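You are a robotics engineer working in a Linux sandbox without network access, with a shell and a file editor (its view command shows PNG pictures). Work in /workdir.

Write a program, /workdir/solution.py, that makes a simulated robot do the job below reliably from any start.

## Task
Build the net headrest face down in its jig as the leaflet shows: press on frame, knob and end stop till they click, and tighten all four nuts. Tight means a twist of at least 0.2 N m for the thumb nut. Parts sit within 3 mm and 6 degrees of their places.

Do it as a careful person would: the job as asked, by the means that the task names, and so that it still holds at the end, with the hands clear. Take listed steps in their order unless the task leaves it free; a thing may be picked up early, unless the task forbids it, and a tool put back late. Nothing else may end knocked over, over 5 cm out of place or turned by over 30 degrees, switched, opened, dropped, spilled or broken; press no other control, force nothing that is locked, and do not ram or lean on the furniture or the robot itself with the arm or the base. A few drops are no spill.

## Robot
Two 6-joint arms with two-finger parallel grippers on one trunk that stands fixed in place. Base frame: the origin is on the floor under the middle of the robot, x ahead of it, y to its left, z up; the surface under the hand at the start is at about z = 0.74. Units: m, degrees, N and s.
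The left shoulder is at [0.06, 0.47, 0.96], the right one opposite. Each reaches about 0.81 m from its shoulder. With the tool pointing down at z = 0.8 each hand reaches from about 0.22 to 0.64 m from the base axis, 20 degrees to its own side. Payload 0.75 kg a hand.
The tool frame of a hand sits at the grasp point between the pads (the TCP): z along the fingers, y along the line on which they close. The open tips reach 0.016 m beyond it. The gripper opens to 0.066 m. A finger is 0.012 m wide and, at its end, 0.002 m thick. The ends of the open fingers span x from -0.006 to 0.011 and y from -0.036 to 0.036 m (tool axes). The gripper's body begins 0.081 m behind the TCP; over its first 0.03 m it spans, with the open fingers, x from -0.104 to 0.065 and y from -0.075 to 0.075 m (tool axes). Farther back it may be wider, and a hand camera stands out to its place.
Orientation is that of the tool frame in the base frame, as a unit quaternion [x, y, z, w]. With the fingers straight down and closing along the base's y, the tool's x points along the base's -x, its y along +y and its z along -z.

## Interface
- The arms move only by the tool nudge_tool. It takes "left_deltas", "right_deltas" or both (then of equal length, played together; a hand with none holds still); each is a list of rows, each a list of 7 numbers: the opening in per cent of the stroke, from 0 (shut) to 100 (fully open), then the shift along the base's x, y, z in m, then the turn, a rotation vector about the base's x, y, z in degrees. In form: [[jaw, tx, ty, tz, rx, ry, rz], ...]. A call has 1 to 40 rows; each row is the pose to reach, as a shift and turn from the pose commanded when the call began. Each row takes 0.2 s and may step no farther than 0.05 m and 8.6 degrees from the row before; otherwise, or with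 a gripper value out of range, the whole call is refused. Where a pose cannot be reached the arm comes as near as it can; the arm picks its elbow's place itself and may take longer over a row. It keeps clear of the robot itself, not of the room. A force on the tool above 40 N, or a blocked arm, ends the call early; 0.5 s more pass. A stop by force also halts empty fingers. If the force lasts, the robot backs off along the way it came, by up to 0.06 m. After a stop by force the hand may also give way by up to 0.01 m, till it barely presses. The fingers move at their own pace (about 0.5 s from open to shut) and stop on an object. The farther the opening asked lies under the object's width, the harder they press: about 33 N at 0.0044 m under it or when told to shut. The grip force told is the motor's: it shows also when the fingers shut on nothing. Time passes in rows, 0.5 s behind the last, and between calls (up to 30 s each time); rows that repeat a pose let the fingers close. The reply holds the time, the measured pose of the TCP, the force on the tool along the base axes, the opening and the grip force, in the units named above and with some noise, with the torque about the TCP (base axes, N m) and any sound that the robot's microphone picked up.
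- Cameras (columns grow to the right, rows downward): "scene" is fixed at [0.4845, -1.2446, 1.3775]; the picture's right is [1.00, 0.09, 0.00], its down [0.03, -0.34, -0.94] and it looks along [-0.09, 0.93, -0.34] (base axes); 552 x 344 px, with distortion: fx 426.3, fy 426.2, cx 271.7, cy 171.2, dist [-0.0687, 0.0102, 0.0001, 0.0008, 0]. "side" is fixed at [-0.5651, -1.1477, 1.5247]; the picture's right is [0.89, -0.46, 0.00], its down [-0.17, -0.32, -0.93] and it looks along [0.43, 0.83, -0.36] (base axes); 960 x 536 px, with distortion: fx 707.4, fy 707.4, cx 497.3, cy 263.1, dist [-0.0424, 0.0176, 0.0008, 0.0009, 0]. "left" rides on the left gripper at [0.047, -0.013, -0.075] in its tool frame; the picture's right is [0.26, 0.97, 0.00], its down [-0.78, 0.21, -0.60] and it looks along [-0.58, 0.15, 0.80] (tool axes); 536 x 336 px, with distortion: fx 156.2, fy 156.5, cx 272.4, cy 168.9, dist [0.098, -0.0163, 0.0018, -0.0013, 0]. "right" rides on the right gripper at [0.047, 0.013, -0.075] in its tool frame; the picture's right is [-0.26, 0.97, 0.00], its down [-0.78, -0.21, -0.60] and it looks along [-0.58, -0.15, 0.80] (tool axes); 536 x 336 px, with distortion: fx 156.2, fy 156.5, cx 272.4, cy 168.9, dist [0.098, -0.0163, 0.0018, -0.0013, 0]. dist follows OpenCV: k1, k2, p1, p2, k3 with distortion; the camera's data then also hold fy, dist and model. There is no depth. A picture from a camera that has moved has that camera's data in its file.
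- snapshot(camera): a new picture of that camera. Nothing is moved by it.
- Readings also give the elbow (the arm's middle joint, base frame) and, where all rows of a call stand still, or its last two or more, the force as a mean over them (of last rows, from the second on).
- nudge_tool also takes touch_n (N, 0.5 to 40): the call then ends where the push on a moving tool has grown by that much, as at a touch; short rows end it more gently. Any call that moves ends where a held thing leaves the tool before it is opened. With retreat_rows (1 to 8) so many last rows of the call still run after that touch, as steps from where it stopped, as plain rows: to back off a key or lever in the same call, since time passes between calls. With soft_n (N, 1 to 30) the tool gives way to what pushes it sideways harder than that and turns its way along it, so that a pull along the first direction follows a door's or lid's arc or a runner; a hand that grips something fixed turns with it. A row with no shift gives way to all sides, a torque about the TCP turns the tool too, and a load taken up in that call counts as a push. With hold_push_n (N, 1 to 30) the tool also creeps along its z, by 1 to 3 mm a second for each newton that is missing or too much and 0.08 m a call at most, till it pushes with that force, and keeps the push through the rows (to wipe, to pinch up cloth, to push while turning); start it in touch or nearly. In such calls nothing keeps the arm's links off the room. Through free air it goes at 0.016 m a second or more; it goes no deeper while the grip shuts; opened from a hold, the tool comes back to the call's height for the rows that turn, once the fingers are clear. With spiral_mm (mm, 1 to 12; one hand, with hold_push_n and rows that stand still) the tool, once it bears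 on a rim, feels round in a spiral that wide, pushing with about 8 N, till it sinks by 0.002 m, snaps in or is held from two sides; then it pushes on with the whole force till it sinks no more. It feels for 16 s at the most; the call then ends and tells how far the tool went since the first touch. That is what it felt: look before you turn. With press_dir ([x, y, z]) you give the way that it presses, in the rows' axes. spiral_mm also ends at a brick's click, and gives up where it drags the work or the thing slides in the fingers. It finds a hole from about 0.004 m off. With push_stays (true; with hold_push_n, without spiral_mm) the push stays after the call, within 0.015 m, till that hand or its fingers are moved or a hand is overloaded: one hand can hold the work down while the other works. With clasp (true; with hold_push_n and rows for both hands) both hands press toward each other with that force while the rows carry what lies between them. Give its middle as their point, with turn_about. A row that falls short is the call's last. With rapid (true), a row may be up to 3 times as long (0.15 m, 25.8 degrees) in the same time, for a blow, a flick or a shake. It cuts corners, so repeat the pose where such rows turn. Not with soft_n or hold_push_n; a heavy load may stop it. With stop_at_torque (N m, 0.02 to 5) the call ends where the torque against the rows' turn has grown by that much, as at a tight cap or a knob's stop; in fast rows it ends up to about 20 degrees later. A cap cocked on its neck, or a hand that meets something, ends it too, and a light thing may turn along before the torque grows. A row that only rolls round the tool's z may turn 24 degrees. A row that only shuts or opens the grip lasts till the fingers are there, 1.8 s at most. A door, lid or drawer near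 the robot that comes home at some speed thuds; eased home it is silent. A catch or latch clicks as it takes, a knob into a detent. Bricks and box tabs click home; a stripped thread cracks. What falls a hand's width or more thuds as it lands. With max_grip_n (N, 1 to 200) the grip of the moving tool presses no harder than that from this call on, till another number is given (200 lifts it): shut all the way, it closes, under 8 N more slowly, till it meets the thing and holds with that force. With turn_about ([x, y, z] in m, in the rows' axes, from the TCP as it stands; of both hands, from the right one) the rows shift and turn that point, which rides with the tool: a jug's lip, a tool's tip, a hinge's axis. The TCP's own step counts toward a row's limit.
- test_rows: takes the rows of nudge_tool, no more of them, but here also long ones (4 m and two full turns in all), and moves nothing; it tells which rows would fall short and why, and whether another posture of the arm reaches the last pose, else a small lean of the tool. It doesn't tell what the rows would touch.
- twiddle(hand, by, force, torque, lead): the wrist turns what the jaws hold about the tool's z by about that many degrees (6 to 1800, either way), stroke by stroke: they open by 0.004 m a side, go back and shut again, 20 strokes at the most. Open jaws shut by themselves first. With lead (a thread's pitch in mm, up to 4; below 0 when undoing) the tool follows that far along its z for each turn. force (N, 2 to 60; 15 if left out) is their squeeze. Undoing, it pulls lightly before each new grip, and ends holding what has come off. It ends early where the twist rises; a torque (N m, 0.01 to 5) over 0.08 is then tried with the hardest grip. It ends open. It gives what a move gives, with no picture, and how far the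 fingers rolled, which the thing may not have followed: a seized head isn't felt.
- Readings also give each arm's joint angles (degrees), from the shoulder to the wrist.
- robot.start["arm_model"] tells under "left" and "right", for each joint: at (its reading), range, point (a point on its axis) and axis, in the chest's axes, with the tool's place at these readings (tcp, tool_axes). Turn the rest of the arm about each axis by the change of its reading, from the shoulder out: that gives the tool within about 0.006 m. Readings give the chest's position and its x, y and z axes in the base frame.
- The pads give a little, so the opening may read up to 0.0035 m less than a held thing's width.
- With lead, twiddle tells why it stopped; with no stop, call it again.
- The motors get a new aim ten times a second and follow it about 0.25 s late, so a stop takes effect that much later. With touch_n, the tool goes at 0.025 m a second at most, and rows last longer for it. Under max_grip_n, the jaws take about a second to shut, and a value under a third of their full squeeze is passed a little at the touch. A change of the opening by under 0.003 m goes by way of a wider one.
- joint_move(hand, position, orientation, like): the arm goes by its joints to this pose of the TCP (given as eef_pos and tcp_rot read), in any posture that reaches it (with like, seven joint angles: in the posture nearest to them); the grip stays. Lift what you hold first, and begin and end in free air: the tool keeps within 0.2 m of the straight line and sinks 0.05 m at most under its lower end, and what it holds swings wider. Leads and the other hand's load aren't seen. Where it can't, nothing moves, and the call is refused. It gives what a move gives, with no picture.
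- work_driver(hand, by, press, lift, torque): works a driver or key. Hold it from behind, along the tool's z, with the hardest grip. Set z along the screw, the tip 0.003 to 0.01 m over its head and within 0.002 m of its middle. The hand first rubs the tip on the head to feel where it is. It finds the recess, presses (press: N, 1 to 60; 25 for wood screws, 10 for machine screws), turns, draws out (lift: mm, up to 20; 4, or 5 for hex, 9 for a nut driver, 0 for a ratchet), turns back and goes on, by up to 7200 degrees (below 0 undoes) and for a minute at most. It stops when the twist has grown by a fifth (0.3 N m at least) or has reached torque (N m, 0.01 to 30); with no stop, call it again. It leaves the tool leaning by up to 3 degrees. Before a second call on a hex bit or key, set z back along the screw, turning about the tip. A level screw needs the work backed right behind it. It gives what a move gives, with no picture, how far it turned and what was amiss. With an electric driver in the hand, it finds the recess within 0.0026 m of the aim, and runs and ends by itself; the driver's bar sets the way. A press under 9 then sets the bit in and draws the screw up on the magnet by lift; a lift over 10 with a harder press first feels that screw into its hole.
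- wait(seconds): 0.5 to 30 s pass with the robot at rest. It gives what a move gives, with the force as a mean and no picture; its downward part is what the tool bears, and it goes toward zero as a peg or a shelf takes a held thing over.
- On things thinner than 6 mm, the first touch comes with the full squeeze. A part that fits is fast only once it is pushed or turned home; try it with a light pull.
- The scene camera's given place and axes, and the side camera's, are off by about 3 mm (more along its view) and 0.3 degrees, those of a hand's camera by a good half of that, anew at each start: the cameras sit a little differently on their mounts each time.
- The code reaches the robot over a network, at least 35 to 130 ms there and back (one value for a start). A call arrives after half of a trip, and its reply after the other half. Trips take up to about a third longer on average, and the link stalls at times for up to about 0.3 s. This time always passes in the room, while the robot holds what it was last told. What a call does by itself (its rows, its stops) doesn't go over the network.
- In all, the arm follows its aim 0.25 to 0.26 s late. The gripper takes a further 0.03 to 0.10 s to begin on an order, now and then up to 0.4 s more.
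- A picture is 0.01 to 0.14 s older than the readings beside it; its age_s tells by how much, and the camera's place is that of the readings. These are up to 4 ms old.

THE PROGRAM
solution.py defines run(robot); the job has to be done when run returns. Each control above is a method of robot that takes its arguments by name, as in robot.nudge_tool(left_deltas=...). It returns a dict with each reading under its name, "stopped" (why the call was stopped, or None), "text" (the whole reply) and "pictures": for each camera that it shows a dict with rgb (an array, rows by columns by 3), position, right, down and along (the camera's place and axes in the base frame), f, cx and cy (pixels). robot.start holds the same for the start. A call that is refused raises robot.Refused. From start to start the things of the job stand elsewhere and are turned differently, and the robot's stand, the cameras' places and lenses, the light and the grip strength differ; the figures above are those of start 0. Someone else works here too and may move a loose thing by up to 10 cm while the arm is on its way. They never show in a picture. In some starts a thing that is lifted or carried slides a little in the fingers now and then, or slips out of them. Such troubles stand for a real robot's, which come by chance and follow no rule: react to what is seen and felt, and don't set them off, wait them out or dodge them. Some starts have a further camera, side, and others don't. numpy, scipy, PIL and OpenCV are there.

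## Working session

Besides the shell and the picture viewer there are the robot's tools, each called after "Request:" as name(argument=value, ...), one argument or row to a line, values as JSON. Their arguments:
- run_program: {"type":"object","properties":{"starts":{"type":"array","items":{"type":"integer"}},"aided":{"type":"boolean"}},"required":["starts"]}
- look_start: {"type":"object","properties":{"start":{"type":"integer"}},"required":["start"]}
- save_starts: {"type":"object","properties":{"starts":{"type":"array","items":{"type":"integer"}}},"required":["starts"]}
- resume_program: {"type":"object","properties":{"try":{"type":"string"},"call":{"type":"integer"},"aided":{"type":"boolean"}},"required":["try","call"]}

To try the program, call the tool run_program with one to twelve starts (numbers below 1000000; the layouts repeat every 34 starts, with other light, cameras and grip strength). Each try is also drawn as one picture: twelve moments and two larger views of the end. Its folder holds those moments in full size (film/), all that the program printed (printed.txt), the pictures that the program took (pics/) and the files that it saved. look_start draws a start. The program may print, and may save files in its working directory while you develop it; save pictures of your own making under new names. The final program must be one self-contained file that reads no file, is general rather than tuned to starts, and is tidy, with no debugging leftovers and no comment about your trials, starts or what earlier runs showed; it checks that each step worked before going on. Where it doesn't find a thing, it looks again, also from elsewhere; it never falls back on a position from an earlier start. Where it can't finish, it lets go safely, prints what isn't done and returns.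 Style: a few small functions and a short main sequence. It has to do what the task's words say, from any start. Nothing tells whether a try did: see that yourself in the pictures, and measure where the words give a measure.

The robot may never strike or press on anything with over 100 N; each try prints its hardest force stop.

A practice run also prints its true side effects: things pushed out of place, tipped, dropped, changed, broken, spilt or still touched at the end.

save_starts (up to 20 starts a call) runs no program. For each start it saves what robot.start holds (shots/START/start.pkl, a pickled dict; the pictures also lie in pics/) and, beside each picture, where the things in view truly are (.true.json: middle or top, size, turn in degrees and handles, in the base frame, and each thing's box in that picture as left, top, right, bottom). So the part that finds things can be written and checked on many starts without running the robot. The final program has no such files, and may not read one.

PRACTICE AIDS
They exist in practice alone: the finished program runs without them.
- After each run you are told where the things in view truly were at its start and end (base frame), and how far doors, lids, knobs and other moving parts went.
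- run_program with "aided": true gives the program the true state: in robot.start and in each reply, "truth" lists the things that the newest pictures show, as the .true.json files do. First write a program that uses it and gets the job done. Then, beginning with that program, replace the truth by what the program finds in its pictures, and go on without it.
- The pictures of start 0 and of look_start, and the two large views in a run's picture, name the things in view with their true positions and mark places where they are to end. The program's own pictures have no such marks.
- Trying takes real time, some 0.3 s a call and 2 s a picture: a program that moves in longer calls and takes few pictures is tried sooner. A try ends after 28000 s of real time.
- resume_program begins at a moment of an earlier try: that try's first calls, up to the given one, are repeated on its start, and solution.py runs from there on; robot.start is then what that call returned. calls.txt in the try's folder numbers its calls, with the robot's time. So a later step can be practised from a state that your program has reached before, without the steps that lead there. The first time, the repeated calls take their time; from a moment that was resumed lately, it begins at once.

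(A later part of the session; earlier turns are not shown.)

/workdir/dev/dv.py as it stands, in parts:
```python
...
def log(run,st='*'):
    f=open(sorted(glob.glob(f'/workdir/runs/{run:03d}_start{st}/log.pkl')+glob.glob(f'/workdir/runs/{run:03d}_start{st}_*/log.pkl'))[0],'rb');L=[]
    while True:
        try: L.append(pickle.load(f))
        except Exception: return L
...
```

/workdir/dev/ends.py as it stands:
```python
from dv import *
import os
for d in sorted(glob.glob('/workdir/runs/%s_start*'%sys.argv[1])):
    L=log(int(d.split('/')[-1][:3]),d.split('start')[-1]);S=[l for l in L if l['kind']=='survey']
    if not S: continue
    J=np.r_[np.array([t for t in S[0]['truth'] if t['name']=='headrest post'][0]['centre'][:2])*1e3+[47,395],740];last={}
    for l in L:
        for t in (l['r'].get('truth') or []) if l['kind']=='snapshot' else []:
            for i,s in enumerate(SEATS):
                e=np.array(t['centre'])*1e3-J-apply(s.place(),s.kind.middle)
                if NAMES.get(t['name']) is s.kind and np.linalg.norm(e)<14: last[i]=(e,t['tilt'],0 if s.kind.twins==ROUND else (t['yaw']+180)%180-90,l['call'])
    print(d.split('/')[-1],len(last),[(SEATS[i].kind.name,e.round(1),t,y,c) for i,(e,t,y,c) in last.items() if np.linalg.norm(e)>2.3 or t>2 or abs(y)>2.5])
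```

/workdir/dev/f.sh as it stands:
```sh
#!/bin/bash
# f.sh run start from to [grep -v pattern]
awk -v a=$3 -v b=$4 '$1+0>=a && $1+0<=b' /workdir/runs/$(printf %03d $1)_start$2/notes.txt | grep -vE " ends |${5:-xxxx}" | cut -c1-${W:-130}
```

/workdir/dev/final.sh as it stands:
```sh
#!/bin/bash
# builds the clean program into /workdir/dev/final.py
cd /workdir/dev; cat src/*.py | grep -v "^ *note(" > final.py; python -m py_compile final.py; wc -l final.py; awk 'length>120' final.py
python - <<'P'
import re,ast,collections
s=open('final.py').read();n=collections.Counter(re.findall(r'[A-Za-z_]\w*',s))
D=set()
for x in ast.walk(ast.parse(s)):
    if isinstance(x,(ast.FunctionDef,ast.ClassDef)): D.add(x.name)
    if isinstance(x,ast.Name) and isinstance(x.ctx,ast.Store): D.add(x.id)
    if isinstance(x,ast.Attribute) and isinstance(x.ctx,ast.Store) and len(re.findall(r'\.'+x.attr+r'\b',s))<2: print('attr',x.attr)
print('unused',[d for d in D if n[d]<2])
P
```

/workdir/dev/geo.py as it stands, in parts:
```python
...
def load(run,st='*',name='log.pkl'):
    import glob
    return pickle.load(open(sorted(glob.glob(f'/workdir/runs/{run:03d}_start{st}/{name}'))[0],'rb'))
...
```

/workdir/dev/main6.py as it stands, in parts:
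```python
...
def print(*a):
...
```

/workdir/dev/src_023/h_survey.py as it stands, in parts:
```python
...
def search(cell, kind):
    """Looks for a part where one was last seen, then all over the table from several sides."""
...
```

Request:
run_program(
  starts=[104,105,107,108,109,111,114,115,116,119,121,122],
  aided=true,
)

```text
start 104: the program ran to its end; ended at 3523 s after 1453 calls; force stops 0; side effects: none; picture: runs/030_start104/film.png
truly, at the start (base frame, m): net panel middle [0.556, 0.202, 0.751], turned 5.0 degrees; neck cushion middle [0.59, -0.328, 0.751], turned -2.0 degrees; tilt pawl middle [0.422, -0.085, 0.747], turned 159.0 degrees; collar saddle middle [0.66, -0.21, 0.77], turned -171.0 degrees; lift pawl middle [0.411, -0.469, 0.746], turned -99.0 degrees; headrest post middle [0.583, -0.425, 0.752], turned -90.0 degrees; collar cover middle [0.449, -0.179, 0.746], turned 5.0 degrees; pivot liner middle [0.382, -0.293, 0.748], turned -86.0 degrees; pivot clamp middle [0.498, 0.079, 0.746], turned -58.0 degrees; pivot liner middle [0.567, -0.232, 0.748], turned -72.0 degrees; pivot clamp middle [0.394, 0.057, 0.746], turned -176.0 degrees; headrest frame middle [0.61, 0.41, 0.769], turned 30.0 degrees; coat knob middle [0.387, 0.129, 0.754], turned -81.0 degrees; end stop middle [0.43, -0.236, 0.747], turned -76.0 degrees; thumb nut middle [0.426, -0.005, 0.747], turned -26.0 degrees; thumb nut middle [0.687, -0.277, 0.747], turned 136.0 degrees
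truly, at the end (base frame, m): net panel middle [0.631, -0.029, 0.761], turned -90.0 degrees; neck cushion middle [0.603, -0.028, 0.763], turned 89.0 degrees; tilt pawl middle [0.609, -0.029, 0.79], turned -90.0 degrees; collar saddle middle [0.48, -0.029, 0.826], turned -91.0 degrees; lift pawl middle [0.481, -0.029, 0.81], turned 89.0 degrees; headrest post middle [0.498, -0.029, 0.813], turned -91.0 degrees; collar cover middle [0.48, -0.03, 0.839], turned 89.0 degrees; pivot liner middle [0.588, -0.069, 0.791], turned 89.0 degrees; pivot clamp middle [0.588, -0.081, 0.805], turned -90.0 degrees; pivot liner middle [0.589, 0.011, 0.791], turned 90.0 degrees; pivot clamp middle [0.589, 0.023, 0.805], turned 88.0 degrees; headrest frame middle [0.631, -0.029, 0.795], turned -90.0 degrees; coat knob middle [0.538, -0.03, 0.846], turned -107.0 degrees; end stop middle [0.41, -0.028, 0.84], turned -76.0 degrees; thumb nut middle [0.48, -0.069, 0.852], turned -10.0 degrees; thumb nut middle [0.481, 0.011, 0.852], turned 134.0 degrees
87 260s TROUBLE the left arm was held up (stopped in row 4 (left hand): the held thing left the tool; the comman
224 586s TROUBLE the frame has slid too far in the fingers
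378 926s TROUBLE the fingers missed the liner
406 1033s TROUBLE the fingers missed the liner
480 1256s TROUBLE the liner doesn't sit right
599 1555s TROUBLE the thumb nut isn't where it was
715 1741s TROUBLE the clamp doesn't go into its place
1452 3517s ALL DONE

start 105: the program ran to its end; ended at 2427 s after 1049 calls; force stops 0; side effects: none; picture: runs/030_start105/film.png
truly, at the start (base frame, m): net panel middle [0.537, 0.209, 0.751], turned 2.0 degrees; neck cushion middle [0.62, -0.333, 0.751], turned -3.0 degrees; collar saddle middle [0.654, -0.246, 0.771], turned 11.0 degrees; lift pawl middle [0.472, -0.333, 0.746], turned -80.0 degrees; headrest post middle [0.583, -0.425, 0.752], turned -90.0 degrees; collar cover middle [0.518, -0.233, 0.746], turned -23.0 degrees; pivot liner middle [0.424, -0.244, 0.748], turned 95.0 degrees; pivot clamp middle [0.511, 0.064, 0.746], turned -24.0 degrees; pivot liner middle [0.371, -0.139, 0.748], turned -58.0 degrees; pivot clamp middle [0.397, 0.101, 0.747], turned -69.0 degrees; headrest frame middle [0.553, 0.414, 0.769], turned 32.0 degrees; coat knob middle [0.362, 0.304, 0.754], turned -57.0 degrees; end stop middle [0.387, -0.429, 0.747], turned 34.0 degrees; thumb nut middle [0.401, -0.023, 0.747], turned -171.0 degrees; thumb nut middle [0.376, 0.034, 0.747], turned -139.0 degrees; thumb nut middle [0.372, 0.21, 0.747], turned 138.0 degrees
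truly, at the end (base frame, m): net panel middle [0.629, -0.03, 0.761], turned -90.0 degrees; neck cushion middle [0.6, -0.03, 0.763], turned 90.0 degrees; collar saddle middle [0.48, -0.029, 0.826], turned 90.0 degrees; lift pawl middle [0.481, -0.029, 0.81], turned 90.0 degrees; headrest post middle [0.496, -0.029, 0.813], turned -91.0 degrees; collar cover middle [0.48, -0.03, 0.839], turned 90.0 degrees; pivot liner middle [0.587, -0.07, 0.791], turned 90.0 degrees; pivot clamp middle [0.586, -0.081, 0.805], turned -90.0 degrees; pivot liner middle [0.587, 0.011, 0.791], turned -90.0 degrees; pivot clamp middle [0.587, 0.023, 0.805], turned 90.0 degrees; headrest frame middle [0.629, -0.03, 0.795], turned -90.0 degrees; coat knob middle [0.537, -0.03, 0.846], turned -118.0 degrees; end stop middle [0.409, -0.028, 0.84], turned -26.0 degrees; thumb nut middle [0.48, 0.011, 0.852], turned 151.0 degrees; thumb nut middle [0.587, 0.034, 0.819], turned -86.0 degrees; thumb nut middle [0.479, -0.069, 0.852], turned -114.0 degrees
1048 2420s ALL DONE

start 107: the program ran to its end; ended at 2346 s after 912 calls; force stops 0; side effects: none; picture: runs/030_start107/film.png
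truly, at the start (base frame, m): net panel middle [0.534, 0.27, 0.751], turned -5.0 degrees; neck cushion middle [0.532, -0.27, 0.751], turned 169.0 degrees; tilt pawl middle [0.485, -0.178, 0.747], turned -122.0 degrees; collar saddle middle [0.637, -0.171, 0.771], turned -4.0 degrees; lift pawl middle [0.343, -0.109, 0.746], turned 92.0 degrees; headrest post middle [0.483, -0.375, 0.752], turned -90.0 degrees; collar cover middle [0.338, -0.192, 0.746], turned -5.0 degrees; pivot liner middle [0.344, -0.396, 0.748], turned -92.0 degrees; pivot clamp middle [0.339, 0.246, 0.746], turned 129.0 degrees; pivot liner middle [0.268, -0.084, 0.748], turned -56.0 degrees; pivot clamp middle [0.287, 0.033, 0.746], turned -140.0 degrees; headrest frame middle [0.501, 0.464, 0.769], turned 14.0 degrees; coat knob middle [0.339, 0.165, 0.754], turned 81.0 degrees; end stop middle [0.328, -0.456, 0.747], turned 123.0 degrees; thumb nut middle [0.271, 0.265, 0.747], turned 21.0 degrees; thumb nut middle [0.327, -0.35, 0.747], turned -68.0 degrees
truly, at the end (base frame, m): net panel middle [0.53, 0.02, 0.761], turned -90.0 degrees; neck cushion middle [0.503, 0.02, 0.763], turned -91.0 degrees; tilt pawl middle [0.509, 0.02, 0.79], turned -90.0 degrees; collar saddle middle [0.38, 0.019, 0.826], turned 90.0 degrees; lift pawl middle [0.379, 0.019, 0.81], turned 89.0 degrees; headrest post middle [0.398, 0.02, 0.813], turned -90.0 degrees; collar cover middle [0.381, 0.019, 0.839], turned 90.0 degrees; pivot liner middle [0.488, 0.06, 0.791], turned -90.0 degrees; pivot clamp middle [0.488, 0.072, 0.805], turned 89.0 degrees; pivot liner middle [0.488, -0.02, 0.791], turned -90.0 degrees; pivot clamp middle [0.488, -0.032, 0.805], turned -90.0 degrees; headrest frame middle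 [0.53, 0.02, 0.795], turned -90.0 degrees; coat knob middle [0.438, 0.02, 0.846], turned 80.0 degrees; end stop middle [0.31, 0.02, 0.84], turned 3.0 degrees; thumb nut middle [0.488, -0.044, 0.819], turned 96.0 degrees; thumb nut middle [0.38, 0.059, 0.852], turned -42.0 degrees
911 2340s ALL DONE

start 108: the program ran to its end; ended at 2144 s after 856 calls; force stops 0; side effects: none; picture: runs/030_start108/film.png
truly, at the start (base frame, m): net panel middle [0.455, 0.309, 0.751], turned -3.0 degrees; neck cushion middle [0.506, -0.219, 0.751], turned 164.0 degrees; tilt pawl middle [0.223, -0.294, 0.747], turned 20.0 degrees; collar saddle middle [0.536, -0.131, 0.771], turned 18.0 degrees; lift pawl middle [0.36, -0.221, 0.746], turned -44.0 degrees; headrest post middle [0.433, -0.325, 0.752], turned -90.0 degrees; collar cover middle [0.331, -0.111, 0.746], turned 11.0 degrees; pivot liner middle [0.257, -0.027, 0.748], turned -57.0 degrees; pivot clamp middle [0.252, 0.087, 0.746], turned 89.0 degrees; pivot liner middle [0.247, -0.381, 0.748], turned -7.0 degrees; pivot clamp middle [0.251, 0.149, 0.746], turned -6.0 degrees; headrest frame middle [0.525, 0.519, 0.769], turned 27.0 degrees; coat knob middle [0.235, 0.327, 0.754], turned -179.0 degrees; end stop middle [0.286, -0.23, 0.747], turned -54.0 degrees; thumb nut middle [0.305, -0.012, 0.747], turned 76.0 degrees; thumb nut middle [0.238, -0.106, 0.747], turned 66.0 degrees
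truly, at the end (base frame, m): net panel middle [0.48, 0.07, 0.761], turned -91.0 degrees; neck cushion middle [0.452, 0.07, 0.763], turned -90.0 degrees; collar saddle middle [0.33, 0.07, 0.826], turned 90.0 degrees; headrest post middle [0.348, 0.07, 0.813], turned -90.0 degrees; collar cover middle [0.331, 0.07, 0.839], turned -90.0 degrees; pivot liner middle [0.438, 0.031, 0.791], turned 90.0 degrees; pivot clamp middle [0.438, 0.019, 0.805], turned -91.0 degrees; pivot liner middle [0.438, 0.111, 0.791], turned 89.0 degrees; pivot clamp middle [0.438, 0.123, 0.805], turned 90.0 degrees; headrest frame middle [0.48, 0.07, 0.795], turned -91.0 degrees; coat knob middle [0.388, 0.07, 0.846], turned -19.0 degrees; thumb nut middle [0.439, 0.135, 0.819], turned 0.0 degrees; thumb nut middle [0.33, 0.03, 0.852], turned 149.0 degrees; thumb nut middle [0.437, 0.007, 0.819], turned 172.0 degrees; thumb nut middle [0.331, 0.11, 0.852], turned 125.0 degrees; chair leg middle [0.251, -0.75, 0.759], turned 90.0 degrees
855 2137s ALL DONE

start 109: the program ran to its end; ended at 3121 s after 1289 calls; force stops 0; side effects: none; picture: runs/030_start109/film.png
truly, at the start (base frame, m): net panel middle [0.562, 0.213, 0.751], turned 0.0 degrees; neck cushion middle [0.634, -0.321, 0.751], turned 1.0 degrees; tilt pawl middle [0.495, -0.555, 0.747], turned -92.0 degrees; collar saddle middle [0.676, -0.227, 0.77], turned 37.0 degrees; lift pawl middle [0.411, -0.423, 0.746], turned 16.0 degrees; headrest post middle [0.583, -0.425, 0.752], turned -90.0 degrees; collar cover middle [0.49, -0.242, 0.746], turned 33.0 degrees; pivot liner middle [0.367, -0.252, 0.748], turned -52.0 degrees; pivot clamp middle [0.366, 0.082, 0.746], turned -3.0 degrees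; pivot liner middle [0.371, -0.155, 0.748], turned 162.0 degrees; pivot clamp middle [0.421, 0.034, 0.746], turned -90.0 degrees; headrest frame middle [0.499, 0.398, 0.769], turned 157.0 degrees; coat knob middle [0.494, -0.105, 0.754], turned -118.0 degrees; end stop middle [0.42, -0.337, 0.747], turned 57.0 degrees; thumb nut middle [0.473, 0.086, 0.747], turned 49.0 degrees; thumb nut middle [0.367, 0.019, 0.747], turned -99.0 degrees
truly, at the end (base frame, m): net panel middle [0.63, -0.03, 0.761], turned -90.0 degrees; neck cushion middle [0.6, -0.03, 0.763], turned 90.0 degrees; collar saddle middle [0.48, -0.029, 0.826], turned 90.0 degrees; headrest post middle [0.497, -0.03, 0.813], turned -91.0 degrees; collar cover middle [0.479, -0.03, 0.839], turned -90.0 degrees; pivot liner middle [0.587, -0.07, 0.791], turned 89.0 degrees; pivot clamp middle [0.588, 0.023, 0.805], turned 88.0 degrees; pivot liner middle [0.588, 0.01, 0.791], turned -90.0 degrees; pivot clamp middle [0.587, -0.082, 0.805], turned -90.0 degrees; headrest frame middle [0.63, -0.03, 0.795], turned -90.0 degrees; coat knob middle [0.538, -0.03, 0.846], turned -159.0 degrees; thumb nut middle [0.588, 0.034, 0.819], turned 149.0 degrees; thumb nut middle [0.479, -0.069, 0.852], turned -163.0 degrees; thumb nut middle [0.48, 0.011, 0.852], turned -138.0 degrees; thumb nut middle [0.587, -0.094, 0.819], turned 61.0 degrees
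135 385s TROUBLE the frame isn't where it was
449 1012s TROUBLE the right arm was held up (stopped in row 10 (right hand): the held thing left the tool; the com
1288 3114s ALL DONE

start 111: the program ran to its end; ended at 2661 s after 1080 calls; force stops 0; side effects: none; picture: runs/030_start111/film.png
truly, at the start (base frame, m): net panel middle [0.483, 0.307, 0.751], turned 0.0 degrees; neck cushion middle [0.565, -0.243, 0.751], turned 1.0 degrees; tilt pawl middle [0.373, -0.389, 0.747], turned 177.0 degrees; collar saddle middle [0.665, -0.115, 0.771], turned 13.0 degrees; lift pawl middle [0.552, -0.171, 0.746], turned -87.0 degrees; headrest post middle [0.533, -0.325, 0.752], turned -90.0 degrees; collar cover middle [0.429, -0.155, 0.746], turned -8.0 degrees; pivot liner middle [0.36, -0.33, 0.748], turned -146.0 degrees; pivot clamp middle [0.363, 0.021, 0.746], turned -94.0 degrees; pivot liner middle [0.433, 0.187, 0.748], turned 69.0 degrees; pivot clamp middle [0.43, -0.025, 0.746], turned -105.0 degrees; headrest frame middle [0.485, 0.548, 0.769], turned -5.0 degrees; coat knob middle [0.497, 0.441, 0.754], turned 96.0 degrees; end stop middle [0.363, -0.226, 0.747], turned 35.0 degrees; thumb nut middle [0.316, 0.111, 0.747], turned -164.0 degrees; thumb nut middle [0.369, -0.061, 0.747], turned -25.0 degrees
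truly, at the end (base frame, m): net panel middle [0.58, 0.07, 0.761], turned -90.0 degrees; neck cushion middle [0.553, 0.07, 0.763], turned 90.0 degrees; tilt pawl middle [0.559, 0.071, 0.79], turned -91.0 degrees; collar saddle middle [0.43, 0.07, 0.826], turned 90.0 degrees; lift pawl middle [0.431, 0.07, 0.81], turned -91.0 degrees; headrest post middle [0.447, 0.07, 0.813], turned -91.0 degrees; collar cover middle [0.43, 0.07, 0.839], turned -90.0 degrees; pivot liner middle [0.538, 0.11, 0.791], turned -91.0 degrees; pivot clamp middle [0.538, 0.123, 0.805], turned 90.0 degrees; pivot liner middle [0.537, 0.03, 0.791], turned 90.0 degrees; pivot clamp middle [0.538, 0.017, 0.805], turned -88.0 degrees; headrest frame middle [0.58, 0.07, 0.795], turned -90.0 degrees; coat knob middle [0.488, 0.069, 0.846], turned 55.0 degrees; end stop middle [0.36, 0.071, 0.84], turned -26.0 degrees; thumb nut middle [0.538, 0.007, 0.819], turned -156.0 degrees; thumb nut middle [0.43, 0.03, 0.852], turned -136.0 degrees
80 251s TROUBLE the net panel isn't where it was
390 864s TROUBLE the right arm was held up (stopped in row 7 (right hand): the held thing left the tool; the comm
416 948s TROUBLE the right arm was held up (stopped in row 7 (right hand): the held thing left the tool; the comm
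440 1025s TROUBLE the right arm was held up (stopped in row 7 (right hand): the held thing left the tool; the comm
1079 2654s ALL DONE

start 114: the program ran to its end; ended at 2152 s after 894 calls; force stops 0; side effects: none; picture: runs/030_start114/film.png
truly, at the start (base frame, m): net panel middle [0.463, 0.296, 0.751], turned 4.0 degrees; neck cushion middle [0.597, -0.214, 0.751], turned -10.0 degrees; tilt pawl middle [0.336, -0.264, 0.747], turned 131.0 degrees; collar saddle middle [0.469, -0.141, 0.77], turned 177.0 degrees; lift pawl middle [0.336, -0.167, 0.746], turned -7.0 degrees; headrest post middle [0.483, -0.325, 0.752], turned -90.0 degrees; collar cover middle [0.602, -0.44, 0.746], turned -15.0 degrees; pivot liner middle [0.303, -0.051, 0.748], turned 82.0 degrees; pivot clamp middle [0.299, 0.218, 0.746], turned 84.0 degrees; pivot liner middle [0.275, -0.242, 0.748], turned 86.0 degrees; pivot clamp middle [0.269, 0.011, 0.746], turned 108.0 degrees; headrest frame middle [0.445, 0.516, 0.769], turned -21.0 degrees; coat knob middle [0.317, 0.139, 0.754], turned 14.0 degrees; end stop middle [0.381, -0.078, 0.747], turned -11.0 degrees; thumb nut middle [0.359, -0.016, 0.747], turned 35.0 degrees; thumb nut middle [0.278, -0.144, 0.747], turned -58.0 degrees
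truly, at the end (base frame, m): net panel middle [0.53, 0.07, 0.761], turned -90.0 degrees; neck cushion middle [0.501, 0.07, 0.763], turned -90.0 degrees; tilt pawl middle [0.508, 0.07, 0.79], turned -91.0 degrees; collar saddle middle [0.38, 0.069, 0.826], turned -91.0 degrees; lift pawl middle [0.38, 0.069, 0.81], turned 89.0 degrees; headrest post middle [0.398, 0.07, 0.813], turned -91.0 degrees; collar cover middle [0.38, 0.069, 0.839], turned 89.0 degrees; pivot liner middle [0.487, 0.03, 0.791], turned 89.0 degrees; pivot clamp middle [0.489, 0.123, 0.805], turned 89.0 degrees; pivot liner middle [0.489, 0.11, 0.791], turned -91.0 degrees; pivot clamp middle [0.487, 0.017, 0.805], turned -90.0 degrees; headrest frame middle [0.53, 0.07, 0.795], turned -91.0 degrees; coat knob middle [0.438, 0.069, 0.846], turned 100.0 degrees; end stop middle [0.31, 0.071, 0.84], turned 28.0 degrees; thumb nut middle [0.38, 0.109, 0.852], turned 17.0 degrees; thumb nut middle [0.38, 0.029, 0.852], turned 105.0 degrees
893 2145s ALL DONE

start 115: the program ran to its end; ended at 2681 s after 1050 calls; force stops 0; side effects: none; picture: runs/030_start115/film.png
truly, at the start (base frame, m): net panel middle [0.522, 0.274, 0.751], turned -2.0 degrees; neck cushion middle [0.572, -0.285, 0.751], turned 2.0 degrees; tilt pawl middle [0.353, -0.048, 0.747], turned 4.0 degrees; collar saddle middle [0.634, -0.199, 0.77], turned 164.0 degrees; lift pawl middle [0.398, -0.088, 0.746], turned -7.0 degrees; headrest post middle [0.533, -0.375, 0.752], turned -90.0 degrees; collar cover middle [0.489, -0.18, 0.746], turned 154.0 degrees; pivot liner middle [0.457, -0.059, 0.748], turned 62.0 degrees; pivot clamp middle [0.447, 0.149, 0.747], turned -102.0 degrees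; pivot liner middle [0.332, 0.096, 0.748], turned -80.0 degrees; pivot clamp middle [0.376, 0.149, 0.746], turned 144.0 degrees; headrest frame middle [0.531, 0.48, 0.769], turned 29.0 degrees; coat knob middle [0.3, 0.033, 0.754], turned -161.0 degrees; end stop middle [0.322, -0.163, 0.747], turned 91.0 degrees; thumb nut middle [0.347, 0.208, 0.747], turned -121.0 degrees; thumb nut middle [0.339, -0.208, 0.747], turned -130.0 degrees
truly, at the end (base frame, m): net panel middle [0.58, 0.02, 0.761], turned -90.0 degrees; neck cushion middle [0.551, 0.021, 0.763], turned 90.0 degrees; tilt pawl middle [0.559, 0.02, 0.79], turned 90.0 degrees; collar saddle middle [0.43, 0.02, 0.826], turned -90.0 degrees; lift pawl middle [0.431, 0.019, 0.81], turned -91.0 degrees; headrest post middle [0.447, 0.02, 0.813], turned -90.0 degrees; collar cover middle [0.43, 0.02, 0.839], turned 89.0 degrees; pivot liner middle [0.538, 0.06, 0.791], turned -90.0 degrees; pivot clamp middle [0.538, -0.032, 0.805], turned -90.0 degrees; pivot liner middle [0.538, -0.02, 0.791], turned -90.0 degrees; pivot clamp middle [0.538, 0.073, 0.805], turned 90.0 degrees; headrest frame middle [0.58, 0.02, 0.795], turned -90.0 degrees; coat knob middle [0.488, 0.02, 0.846], turned 138.0 degrees; end stop middle [0.36, 0.02, 0.84], turned 89.0 degrees; thumb nut middle [0.43, 0.06, 0.852], turned -143.0 degrees; thumb nut middle [0.43, -0.02, 0.852], turned 23.0 degrees
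135 370s TROUBLE the left arm was held up (stopped in row 12 (left hand): the held thing left the tool; the comma
433 1030s TROUBLE the right arm was held up (stopped in row 17 (right hand): the held thing left the tool; the com
1049 2674s ALL DONE

start 116: the program ran to its end; ended at 2125 s after 862 calls; force stops 0; side effects: none; picture: runs/030_start116/film.png
truly, at the start (base frame, m): net panel middle [0.512, 0.263, 0.751], turned 0.0 degrees; neck cushion middle [0.498, -0.199, 0.751], turned -7.0 degrees; tilt pawl middle [0.474, -0.283, 0.747], turned -114.0 degrees; collar saddle middle [0.705, -0.211, 0.77], turned 5.0 degrees; lift pawl middle [0.359, -0.323, 0.746], turned 114.0 degrees; headrest post middle [0.533, -0.375, 0.752], turned -90.0 degrees; collar cover middle [0.363, -0.098, 0.746], turned 124.0 degrees; pivot liner middle [0.335, 0.179, 0.748], turned 157.0 degrees; pivot clamp middle [0.366, 0.395, 0.746], turned -158.0 degrees; pivot liner middle [0.418, 0.175, 0.748], turned 60.0 degrees; pivot clamp middle [0.353, 0.11, 0.746], turned 142.0 degrees; headrest frame middle [0.606, 0.451, 0.769], turned 15.0 degrees; coat knob middle [0.306, 0.327, 0.754], turned 50.0 degrees; end stop middle [0.393, -0.38, 0.747], turned 1.0 degrees; thumb nut middle [0.418, 0.126, 0.747], turned -20.0 degrees; thumb nut middle [0.3, -0.001, 0.747], turned -73.0 degrees
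truly, at the end (base frame, m): net panel middle [0.581, 0.019, 0.761], turned -90.0 degrees; neck cushion middle [0.552, 0.019, 0.763], turned 90.0 degrees; tilt pawl middle [0.559, 0.019, 0.79], turned 90.0 degrees; collar saddle middle [0.431, 0.02, 0.826], turned 90.0 degrees; lift pawl middle [0.431, 0.02, 0.81], turned -90.0 degrees; headrest post middle [0.448, 0.02, 0.813], turned -91.0 degrees; collar cover middle [0.431, 0.019, 0.839], turned 89.0 degrees; pivot liner middle [0.539, 0.06, 0.791], turned -90.0 degrees; pivot clamp middle [0.539, 0.072, 0.805], turned 89.0 degrees; pivot liner middle [0.538, -0.021, 0.791], turned 90.0 degrees; pivot clamp middle [0.538, -0.032, 0.805], turned -90.0 degrees; headrest frame middle [0.581, 0.019, 0.795], turned -90.0 degrees; coat knob middle [0.489, 0.019, 0.846], turned -49.0 degrees; end stop middle [0.361, 0.021, 0.84], turned -79.0 degrees; thumb nut middle [0.539, 0.083, 0.819], turned 33.0 degrees; thumb nut middle [0.431, 0.06, 0.852], turned -129.0 degrees
861 2118s ALL DONE

start 119: the program ran to its end; ended at 2299 s after 950 calls; force stops 0; side effects: none; picture: runs/030_start119/film.png
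truly, at the start (base frame, m): net panel middle [0.504, 0.249, 0.751], turned -1.0 degrees; neck cushion middle [0.567, -0.289, 0.751], turned 178.0 degrees; tilt pawl middle [0.602, -0.171, 0.747], turned 26.0 degrees; collar saddle middle [0.679, -0.191, 0.77], turned 72.0 degrees; lift pawl middle [0.349, -0.075, 0.746], turned 165.0 degrees; headrest post middle [0.533, -0.375, 0.752], turned -90.0 degrees; collar cover middle [0.445, -0.198, 0.746], turned 3.0 degrees; pivot liner middle [0.448, -0.09, 0.748], turned 42.0 degrees; pivot clamp middle [0.333, 0.021, 0.746], turned 134.0 degrees; pivot liner middle [0.425, -0.262, 0.748], turned 19.0 degrees; pivot clamp middle [0.393, 0.377, 0.746], turned 51.0 degrees; headrest frame middle [0.624, 0.487, 0.769], turned 7.0 degrees; coat knob middle [0.35, 0.141, 0.754], turned 57.0 degrees; end stop middle [0.345, -0.18, 0.747], turned -161.0 degrees; thumb nut middle [0.331, 0.366, 0.747], turned -113.0 degrees; thumb nut middle [0.535, -0.178, 0.747], turned -155.0 degrees
truly, at the end (base frame, m): net panel middle [0.58, 0.019, 0.761], turned -91.0 degrees; neck cushion middle [0.552, 0.02, 0.763], turned -91.0 degrees; tilt pawl middle [0.559, 0.019, 0.79], turned 89.0 degrees; collar saddle middle [0.43, 0.021, 0.826], turned 89.0 degrees; lift pawl middle [0.43, 0.021, 0.81], turned 90.0 degrees; headrest post middle [0.447, 0.021, 0.813], turned -91.0 degrees; collar cover middle [0.43, 0.021, 0.839], turned 90.0 degrees; pivot liner middle [0.538, 0.06, 0.791], turned 89.0 degrees; pivot clamp middle [0.537, -0.032, 0.805], turned -88.0 degrees; pivot liner middle [0.537, -0.02, 0.791], turned -91.0 degrees; pivot clamp middle [0.539, 0.072, 0.805], turned 87.0 degrees; headrest frame middle [0.58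, 0.019, 0.795], turned -91.0 degrees; coat knob middle [0.487, 0.02, 0.846], turned 17.0 degrees; end stop middle [0.359, 0.022, 0.84], turned -162.0 degrees; thumb nut middle [0.539, 0.084, 0.819], turned -11.0 degrees; thumb nut middle [0.537, -0.044, 0.819], turned -115.0 degrees
949 2293s ALL DONE

start 121: the program ran to its end; ended at 2044 s after 820 calls; force stops 0; side effects: none; picture: runs/030_start121/film.png
truly, at the start (base frame, m): net panel middle [0.545, 0.267, 0.751], turned 3.0 degrees; neck cushion middle [0.524, -0.237, 0.751], turned 1.0 degrees; tilt pawl middle [0.41, -0.456, 0.747], turned 162.0 degrees; collar saddle middle [0.53, -0.172, 0.771], turned -5.0 degrees; lift pawl middle [0.383, -0.282, 0.746], turned 85.0 degrees; headrest post middle [0.483, -0.375, 0.752], turned -90.0 degrees; collar cover middle [0.322, -0.139, 0.746], turned 0.0 degrees; pivot liner middle [0.452, -0.285, 0.748], turned 166.0 degrees; pivot clamp middle [0.277, -0.018, 0.746], turned -79.0 degrees; pivot liner middle [0.299, 0.189, 0.748], turned -10.0 degrees; pivot clamp middle [0.363, 0.165, 0.746], turned 93.0 degrees; headrest frame middle [0.489, 0.483, 0.769], turned 168.0 degrees; coat knob middle [0.346, 0.228, 0.754], turned 77.0 degrees; end stop middle [0.319, -0.367, 0.747], turned -48.0 degrees; thumb nut middle [0.269, 0.106, 0.747], turned 50.0 degrees; thumb nut middle [0.326, -0.067, 0.747], turned -91.0 degrees
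truly, at the end (base frame, m): net panel middle [0.53, 0.02, 0.761], turned -90.0 degrees; neck cushion middle [0.503, 0.02, 0.763], turned 90.0 degrees; tilt pawl middle [0.509, 0.02, 0.79], turned 89.0 degrees; collar saddle middle [0.38, 0.02, 0.826], turned 90.0 degrees; lift pawl middle [0.381, 0.019, 0.81], turned 89.0 degrees; headrest post middle [0.398, 0.02, 0.813], turned -91.0 degrees; collar cover middle [0.381, 0.02, 0.839], turned -91.0 degrees; pivot liner middle [0.488, -0.02, 0.791], turned 90.0 degrees; pivot clamp middle [0.488, -0.033, 0.805], turned -90.0 degrees; pivot liner middle [0.488, 0.06, 0.791], turned 89.0 degrees; pivot clamp middle [0.488, 0.073, 0.805], turned 89.0 degrees; headrest frame middle [0.53, 0.02, 0.795], turned -90.0 degrees; coat knob middle [0.438, 0.019, 0.846], turned 57.0 degrees; end stop middle [0.31, 0.021, 0.84], turned 171.0 degrees; thumb nut middle [0.489, 0.084, 0.819], turned 43.0 degrees; thumb nut middle [0.488, -0.044, 0.819], turned 157.0 degrees
249 560s TROUBLE the lift pawl isn't where it was
819 2038s ALL DONE

start 122: the program ran to its end; ended at 2404 s after 967 calls; force stops 0; side effects: none; picture: runs/030_start122/film.png
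truly, at the start (base frame, m): net panel middle [0.519, 0.274, 0.751], turned 1.0 degrees; neck cushion middle [0.526, -0.272, 0.751], turned 4.0 degrees; tilt pawl middle [0.37, -0.022, 0.747], turned -99.0 degrees; collar saddle middle [0.646, -0.188, 0.77], turned -30.0 degrees; lift pawl middle [0.348, -0.381, 0.746], turned 142.0 degrees; headrest post middle [0.533, -0.375, 0.752], turned -90.0 degrees; collar cover middle [0.398, -0.184, 0.746], turned 1.0 degrees; pivot liner middle [0.389, -0.297, 0.748], turned -67.0 degrees; pivot clamp middle [0.435, -0.077, 0.746], turned -69.0 degrees; pivot liner middle [0.31, -0.082, 0.748], turned 146.0 degrees; pivot clamp middle [0.403, 0.103, 0.746], turned -3.0 degrees; headrest frame middle [0.627, 0.446, 0.769], turned -166.0 degrees; coat knob middle [0.342, 0.202, 0.754], turned 173.0 degrees; end stop middle [0.365, 0.151, 0.747], turned -8.0 degrees; thumb nut middle [0.476, 0.128, 0.747], turned 62.0 degrees; thumb nut middle [0.383, -0.109, 0.747], turned -76.0 degrees
truly, at the end (base frame, m): net panel middle [0.58, 0.021, 0.761], turned -90.0 degrees; neck cushion middle [0.553, 0.02, 0.763], turned 90.0 degrees; tilt pawl middle [0.558, 0.02, 0.79], turned -90.0 degrees; collar saddle middle [0.43, 0.02, 0.826], turned 90.0 degrees; headrest post middle [0.447, 0.02, 0.813], turned -90.0 degrees; collar cover middle [0.43, 0.019, 0.839], turned 90.0 degrees; pivot liner middle [0.538, 0.061, 0.791], turned -90.0 degrees; pivot clamp middle [0.537, -0.031, 0.805], turned -90.0 degrees; pivot liner middle [0.538, -0.019, 0.791], turned 90.0 degrees; pivot clamp middle [0.537, 0.073, 0.805], turned 90.0 degrees; headrest frame middle [0.58, 0.021, 0.795], turned -90.0 degrees; coat knob middle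 [0.488, 0.02, 0.846], turned 114.0 degrees; end stop middle [0.36, 0.019, 0.84], turned -9.0 degrees; thumb nut middle [0.538, 0.084, 0.819], turned 7.0 degrees; thumb nut middle [0.538, -0.044, 0.819], turned -73.0 degrees; thumb nut middle [0.43, -0.02, 0.852], turned 100.0 degrees
361 797s TROUBLE the clamp isn't where it was
966 2398s ALL DONE
```

```bash
cd /workdir/dev; cp -r src src_030; python ends.py "030"; ./final.sh; cp final.py final_030.py
```

```text
030_start104 16 [('cushion', array([ 1.7,  2. , -0.3]), 0, -1.0, 1450), ('end stop', array([1.1, 2. , 1.9]), 0, 0, 1450)]
030_start105 18 [('clamp', array([-1.9,  1.3, -0.5]), 0, 0.0, 1046), ('end stop', array([-0.9,  2. ,  0.9]), 0, 0, 1046)]
030_start107 16 []
030_start108 16 []
030_start109 18 []
030_start111 16 []
030_start114 16 []
030_start115 16 [('end stop', array([1.1, 1. , 2.9]), 1, 0, 1047)]
030_start116 17 [('thumb nut', array([-0.2,  0. ,  5.7]), 0, 0, 646)]
030_start119 16 [('clamp', array([ 1.1, -0.3, -0.5]), 0, -3.0, 947), ('end stop', array([0.1, 2. , 1.9]), 1, 0, 947)]
030_start121 16 []
030_start122 16 []
1976 final.py
attr __doc__
unused []
```

View /workdir/runs/030_start104/film.png

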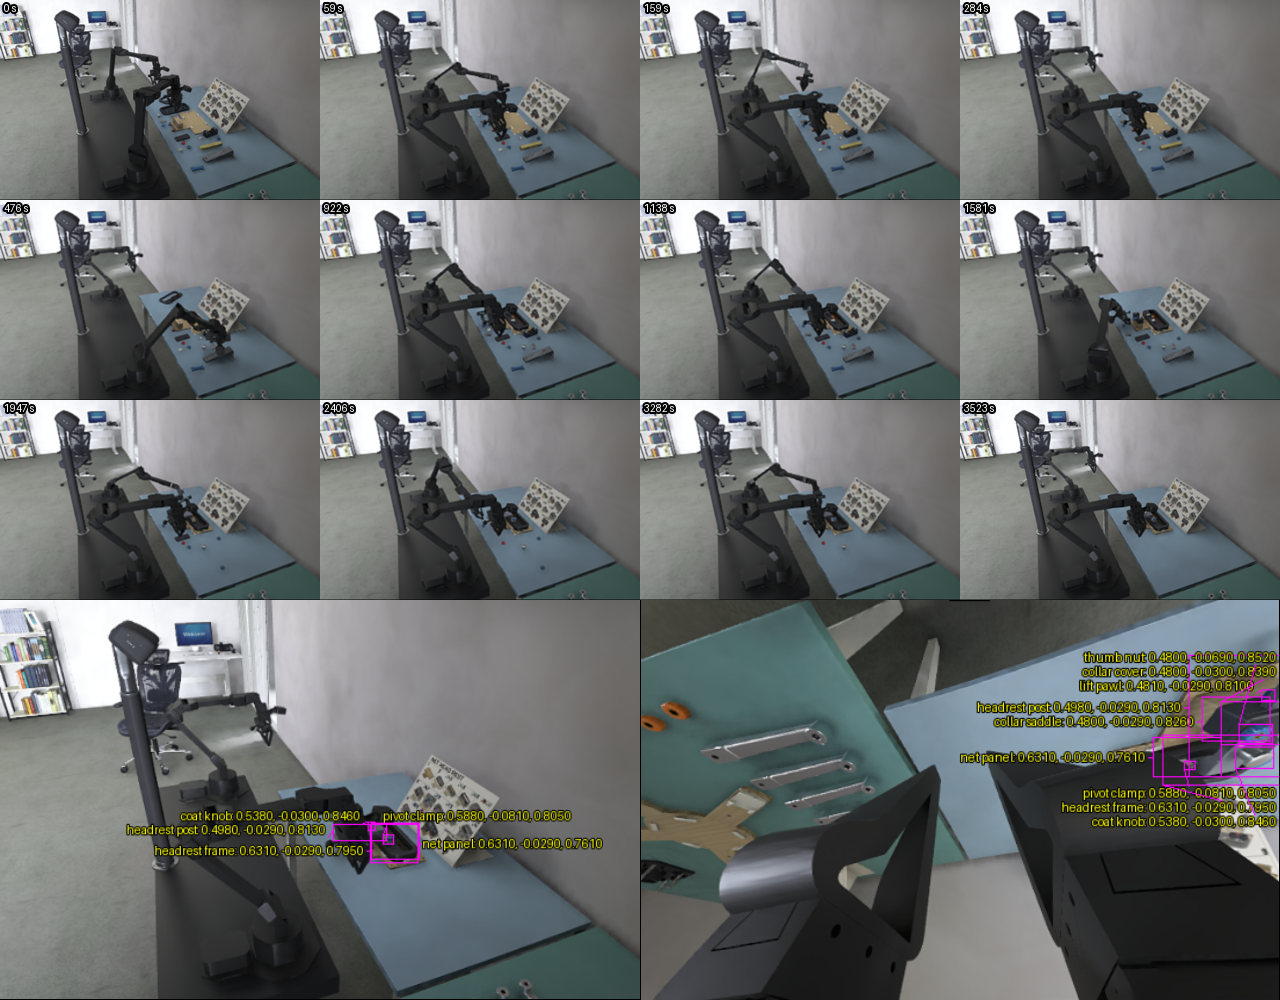

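```bash
cd /workdir/runs; for d in 030_*; do echo -n "$d: "; python - <<P
import re
k=None;out=[];last={}
for l in open('$d/notes.txt'):
    m=re.search(r'== step \d+ (.*) cpu',l)
    if m:k=m.group(1)
    if ' down [' in l and k in('frame','knob','end stop'): last[k]=l.split()[-1];last[k+'n']=last.get(k+'n',0)+1
    if ' turned ' in l: out.append(l.split()[-1])
print(last,out)
P
done; ls 030_start104 | head; grep -c . 030_start104/calls.txt; head -3 030_start104/calls.txt | cut -c1-200
```

```text
030_start104: {'frame': '0', 'framen': 3, 'knob': '1', 'knobn': 1, 'end stop': '1', 'end stopn': 1} ['2242.50', '2295.00', '2220.00', '2205.00']
030_start105: {'frame': '1', 'framen': 1, 'knob': '1', 'knobn': 1, 'end stop': '1', 'end stopn': 1} ['2190.00', '2257.50', '2212.50', '2242.50']
030_start107: {'frame': '1', 'framen': 2, 'knob': '1', 'knobn': 1, 'end stop': '1', 'end stopn': 1} ['2197.50', '2265.00', '2250.00', '2212.50']
030_start108: {'frame': '1', 'framen': 1, 'knob': '1', 'knobn': 1, 'end stop': '1', 'end stopn': 1} ['2197.50', '2175.00', '2212.50', '2205.00']
030_start109: {'frame': '1', 'framen': 3, 'knob': '1', 'knobn': 1, 'end stop': '1', 'end stopn': 1} ['2205.00', '3660.00', '2190.00', '2407.50']
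030_start111: {'frame': '1', 'framen': 1, 'knob': '1', 'knobn': 1, 'end stop': '1', 'end stopn': 1} ['2160.00', '2272.50', '2220.00', '2212.50']
030_start114: {'frame': '1', 'framen': 1, 'knob': '1', 'knobn': 1, 'end stop': '1', 'end stopn': 1} ['2167.50', '2212.50', '2220.00', '2182.50']
030_start115: {'frame': '1', 'framen': 1, 'knob': '1', 'knobn': 1, 'end stop': '1', 'end stopn': 1} ['2775.00', '2212.50', '2227.50', '2242.50']
030_start116: {'frame': '1', 'framen': 1, 'knob': '1', 'knobn': 1, 'end stop': '1', 'end stopn': 1} ['2265.00', '2242.50', '2257.50', '2212.50']
030_start119: {'frame': '1', 'framen': 1, 'knob': '1', 'knobn': 1, 'end stop': '1', 'end stopn': 1} ['2227.50', '2197.50', '2257.50', '2197.50']
030_start121: {'frame': '1', 'framen': 1, 'knob': '1', 'knobn': 1, 'end stop': '1', 'end stopn': 1} ['2220.00', '2220.00', '2220.00', '2190.00']
030_start122: {'frame': '1', 'framen': 1, 'knob': '1', 'knobn': 1, 'end stop': '1', 'end stopn': 1} ['2340.00', '2190.00', '2250.00', '2190.00']
calls.txt
film
film.png
log.pkl
notes.txt
pics
printed.txt
solution.py
state_1184.pkl
state_125.pkl
1453
1 0.8 s joint_move
2 1.5 s joint_move
3 1.6 s snapshot
```

```bash
cd /workdir/dev; W=150 ./f.sh 30 104 355 485 "held|seen|at grip" | head -70
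```

```text
362 891s width 23.20 24.00 [-1.4 0.1 -3.7 -0.1 0.3 -0.4]
369 907s plan liner left 16.99 [-2.2 8.9 23.9] [90.0 -14.0 -140.0] [-42.1 40.1 43.3]
378 926s width 4.40 25.73 [1.6 -1.7 2.9 -0.1 -0.4 0.3]
378 926s TROUBLE the fingers missed the liner
378 926s truth [-42.0 -41.0 51.0] 178.00 0 [43.0 59.0]
378 926s truth [-232.0 -24.0 8.0] 159.00 0 [0.0 16.0]
378 926s == step 5 liner cpu 147
388 959s fallen liner 4:1.69-0.00 174:1.38-0.08 94:1.40-0.05 85:1.47-0.04 [-218.3 -29.3 8.1]
397 1006s fallen liner 1:1.63-0.00 175:1.35-0.08 95:1.32-0.05 83:1.40-0.04 [-218.5 -29.7 8.3]
397 1006s found fallen liner 1.63 [-218.3 -30.1 8.0] 0.00
397 1006s truth [-42.0 -41.0 51.0] 178.00 0 [43.0 59.0]
397 1006s truth [-219.0 -29.0 8.0] 155.00 0 [0.0 16.0]
397 1006s plan liner right 20.56 [9.9 1.9 20.9] [-0.0 -14.0 -132.0] [-42.1 40.1 43.3]
406 1033s width 0.00 17.10 [2.4 0.2 3.8 -0.1 -0.3 -0.5]
406 1033s TROUBLE the fingers missed the liner
406 1033s truth [-42.0 -41.0 51.0] 178.00 0 [43.0 59.0]
406 1033s truth [-219.0 -29.0 8.0] 155.00 0 [0.0 16.0]
406 1033s == step 5 liner cpu 168
415 1060s fallen liner 92:1.39-0.04 89:1.24-0.04 176:1.26-0.08 3:1.32-0.00 [-208.9 7.4 8.8]
423 1100s fallen liner 92:1.36-0.04 92:1.15-0.04 173:1.18-0.08 1:1.20-0.00 [-209.3 5.0 8.0]
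423 1100s found fallen liner 1.36 [-209.3 5.0 8.0] 91.55
423 1100s truth [-42.0 -41.0 51.0] 178.00 0 [43.0 59.0]
423 1100s truth [-209.0 5.0 8.0] 11.00 90 [0.0 16.0]
423 1100s plan liner left 60.17 [1.7 9.9 23.0] [90.0 14.0 -132.0] [-75.3 356.0 0.0]
431 1128s width 23.20 25.73 [0.7 -2.8 3.5 -0.5 -0.4 0.3]
444 1157s fallen liner 6:1.65-0.00 172:1.45-0.08 82:1.45-0.04 96:1.38-0.05 [-73.5 354.2 9.8]
450 1183s fallen liner 2:1.67-0.00 176:1.41-0.08 87:1.45-0.04 92:1.36-0.04 [-73.1 354.0 9.8]
450 1183s found fallen liner 1.67 [-71.9 354.0 8.0] 0.00
450 1183s truth [-42.0 -41.0 51.0] 178.00 0 [43.0 59.0]
450 1183s truth [-73.0 355.0 8.0] -33.00 0 [0.0 16.0]
450 1183s plan liner left 16.58 [-2.2 8.9 23.9] [90.0 -14.0 -140.0] [-42.1 40.1 43.3]
458 1201s width 23.40 25.73 [-1.7 -0.3 -1.2 0.1 0.3 -0.1]
467 1214s in [0.0 0.0] [1.2 -0.6 0.7 -0.1 -0.4 0.1] 5.20
469 1216s down [0.5 -1.6 0.1 -2.3 0.9 -0.1] 1.80 0
472 1219s rest [1.2 -1.2 -3.7 -3.2 8.8 -2.0] 0.45
480 1256s rest [1.9 0.2 -4.3 -0.1 5.2 0.4] 0.41
480 1256s TROUBLE the liner doesn't sit right
480 1256s truth [-42.0 -41.0 51.0] 180.00 0 [43.0 59.0]
480 1256s truth [-37.0 40.0 56.0] 0.00 38 [42.0 69.0]
480 1256s == step 5 liner cpu 218
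```

```bash
cd /workdir/dev; W=150 ./f.sh 30 104 195 275 "seen" | head -70; python - <<'P'
import pickle
f=open('/workdir/runs/030_start104/log.pkl','rb');L=[]
try:
    while 1:L.append(pickle.load(f))
except EOFError:pass
print(len(L),L[5].keys())
for e in L:
    t=str(e.get('text',''))+str(e.get('reply',{}).get('text','') if isinstance(e.get('reply'),dict) else '')
    for w in('snap','pop','click'):
        if w in t: print(e.get('call'),t[t.find(w)-60:t.find(w)+60])
P
```

```text
196 524s plan frame left 0.24 [-34.9 4.7 19.9] [90.0 0.0 -164.0] [-178.9 213.5 0.0]
203 540s at grip [-0.6 0.5 0.2 -0.0 0.4 -0.3]
204 541s width 53.60 53.50 [0.3 0.4 0.4 -0.1 0.2 -0.2]
206 543s held [0.4 -0.0 -0.8 -0.2 0.2 -0.3] 0.51 [0.4 -0.0 -0.8 -0.2 0.3 -0.3] 0.51
208 551s held [0.4 -0.2 -0.6 -0.2 0.1 -0.3] 0.50 [0.4 -0.2 -0.6 -0.3 0.1 -0.3] 0.49
211 556s plan frame right 23.73 [-36.2 -53.9 22.4] [-90.0 8.0 -140.0] [0.0 0.0 26.0]
219 579s at grip [0.4 -0.3 -0.1 -0.0 0.1 -0.1]
220 580s width 54.20 54.55 [0.6 -0.4 0.1 -0.1 0.1 -0.0]
222 582s held [0.7 0.5 0.6 -0.2 -6.8 0.0] 0.58 [0.7 0.6 0.3 -0.2 -7.2 0.1] 0.60
224 586s held [0.8 -0.2 1.1 -0.0 -2.8 2.1] 0.18 [1.0 0.5 0.9 -0.7 -13.2 0.1] 0.49
224 586s TROUBLE the frame has slid too far in the fingers
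224 586s truth [-3.0 -7.0 82.0] -1.00 7 [37.0 128.0]
224 586s == step 2 frame cpu 101
227 594s held [0.2 0.1 -0.2 0.0 -1.2 0.1] 0.56 [0.2 0.1 -0.2 0.0 -1.2 0.1] 0.56
237 620s fallen frame 1:1.53-0.00 2:0.75-0.00 173:0.02-0.32 178:0.30-0.32 [-202.5 255.7 30.3]
243 648s fallen frame 1:1.55-0.00 1:0.74-0.00 171:0.10-0.32 174:0.50-0.32 [-202.3 255.2 29.6]
243 648s found fallen frame 1.55 [-202.0 255.3 29.0] 0.00
243 648s truth [-202.0 256.0 29.0] -8.00 0 [0.0 58.0]
243 648s plan frame left 0.20 [-34.9 -3.2 19.6] [-90.0 0.0 -172.0] [-178.9 213.5 0.0]
250 668s at grip [0.1 -0.7 -0.2 -0.1 -0.0 0.0]
251 670s width 53.60 53.50 [-0.0 -0.6 -0.4 -0.1 -0.1 -0.0]
253 671s held [0.1 0.3 -0.5 0.1 -0.1 0.0] 0.62 [0.1 0.3 -0.5 0.1 -0.1 0.0] 0.62
255 675s held [0.1 0.3 -0.5 0.1 -0.1 0.0] 0.61 [0.1 0.3 -0.5 0.1 -0.1 0.0] 0.61
258 680s plan frame right 24.08 [-36.3 -52.9 24.4] [90.0 -8.0 132.0] [0.0 0.0 26.0]
266 703s at grip [-1.0 -1.1 0.3 -0.1 0.1 0.0]
267 704s width 54.20 54.55 [-0.1 -0.5 1.1 0.0 0.2 0.1]
269 706s held [-1.0 -0.7 0.1 -0.1 -0.0 -0.0] 0.56 [-1.6 -0.8 0.8 -0.1 0.0 0.0] 0.58
271 710s held [-0.2 0.5 -0.0 0.3 1.9 0.5] 0.17 [-1.6 -0.6 2.5 4.2 3.5 -0.4] 0.23
273 712s held [-1.0 0.3 0.2 1.4 -1.0 -0.0] 0.20 [-1.6 -0.3 2.1 3.6 2.3 -1.4] 0.29
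275 714s held [-0.3 0.3 -0.3 1.2 -0.1 -1.6] 0.28 [-1.5 0.1 0.8 1.1 1.1 -2.4] 0.31
3557 dict_keys(['call', 'kind', 'args', 'r'])
```

```bash
cd /workdir/dev; W=150 ./f.sh 30 104 275 300 "seen" | head -30; cat st.py | head -60; python - <<'P'
import pickle
f=open('/workdir/runs/030_start104/log.pkl','rb');L=[]
try:
    while 1:L.append(pickle.load(f))
except EOFError:pass
for e in L:
    t=str(e.get('r',''))
    for w in('snap ','snap','pop','click'):
        if w in t and e['kind']!='snapshot': print(e.get('call'),t[t.find(w)-60:t.find(w)+40]);break
P
```

```text
275 714s held [-0.3 0.3 -0.3 1.2 -0.1 -1.6] 0.28 [-1.5 0.1 0.8 1.1 1.1 -2.4] 0.31
276 717s in [0.0 0.0] [0.4 -0.7 3.9 -0.3 -0.3 0.3] 9
278 720s held [-0.5 0.4 -0.2 -0.1 -1.4 -1.7] 0.26 [-1.5 0.2 1.8 1.4 -1.0 -1.1] 0.25
278 720s down [1.4 2.0 2.9 1.4 1.1 1.2] 0.00 0
280 724s held [-0.9 0.6 -0.3 0.8 -1.0 -1.9] 0.31 [-2.3 0.3 1.0 0.5 -1.0 -1.9] 0.31
280 724s down [-0.3 1.3 1.2 1.2 0.5 0.2] 0.00 0
282 728s held [-1.6 0.5 -0.5 -0.1 -1.0 -0.9] 0.30 [-3.1 -0.2 0.4 1.1 -0.1 -2.4] 0.42
282 728s down [1.4 1.1 0.5 1.0 1.4 0.3] 0.00 0
285 732s rest [3.1 0.2 1.0 0.2 0.8 0.1] 0.56
292 755s rest [1.0 -1.5 1.6 0.1 1.3 0.6] 0.51
292 755s truth [0.0 -1.0 56.0] 0.00 0 [27.0 85.0]
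292 755s == step 3 tilt pawl cpu 133
292 755s plan tilt pawl right 0.39 [0.0 4.7 21.9] [90.0 0.0 -164.0] [-150.3 -315.8 0.0]
300 777s at grip [0.4 -0.3 0.2 0.1 -0.1 0.1]
from dv import *
class _U(pickle.Unpickler):
    def persistent_load(s,i):
        return None if i=='robot' else SEATS[int(i[1:])] if i[0]=='S' else globals()[i[1:]] if i[0]=='C' else next(k for k in (JIG,*KINDS) if k.name==i[1:])
def state(run,st,call=1e9):
    F={int(f.split('_')[-1][:-4]):f for f in glob.glob(f'/workdir/runs/{run:03d}_start{st}/state_*.pkl')}
    return _U(open(F[max(c for c in F if c<=call)],'rb')).load()[0]
327 0.0, 0.0001], [0.0, 1.0, 0.0], [-0.0001, 0.0, 1.0]]\nheard: snap", 'clock': 833.5, 'left_eef_pos': [
1428 0.0, -0.0001], [0.0, 1.0, 0.0], [0.0001, 0.0, 1.0]]\nheard: snap", 'clock': 3478.6, 'left_eef_pos': 
1449 0.0, 0.0], [0.0, 1.0, 0.0001], [0.0, -0.0001, 1.0]]\nheard: snap", 'clock': 3513.2, 'left_eef_pos': 
```

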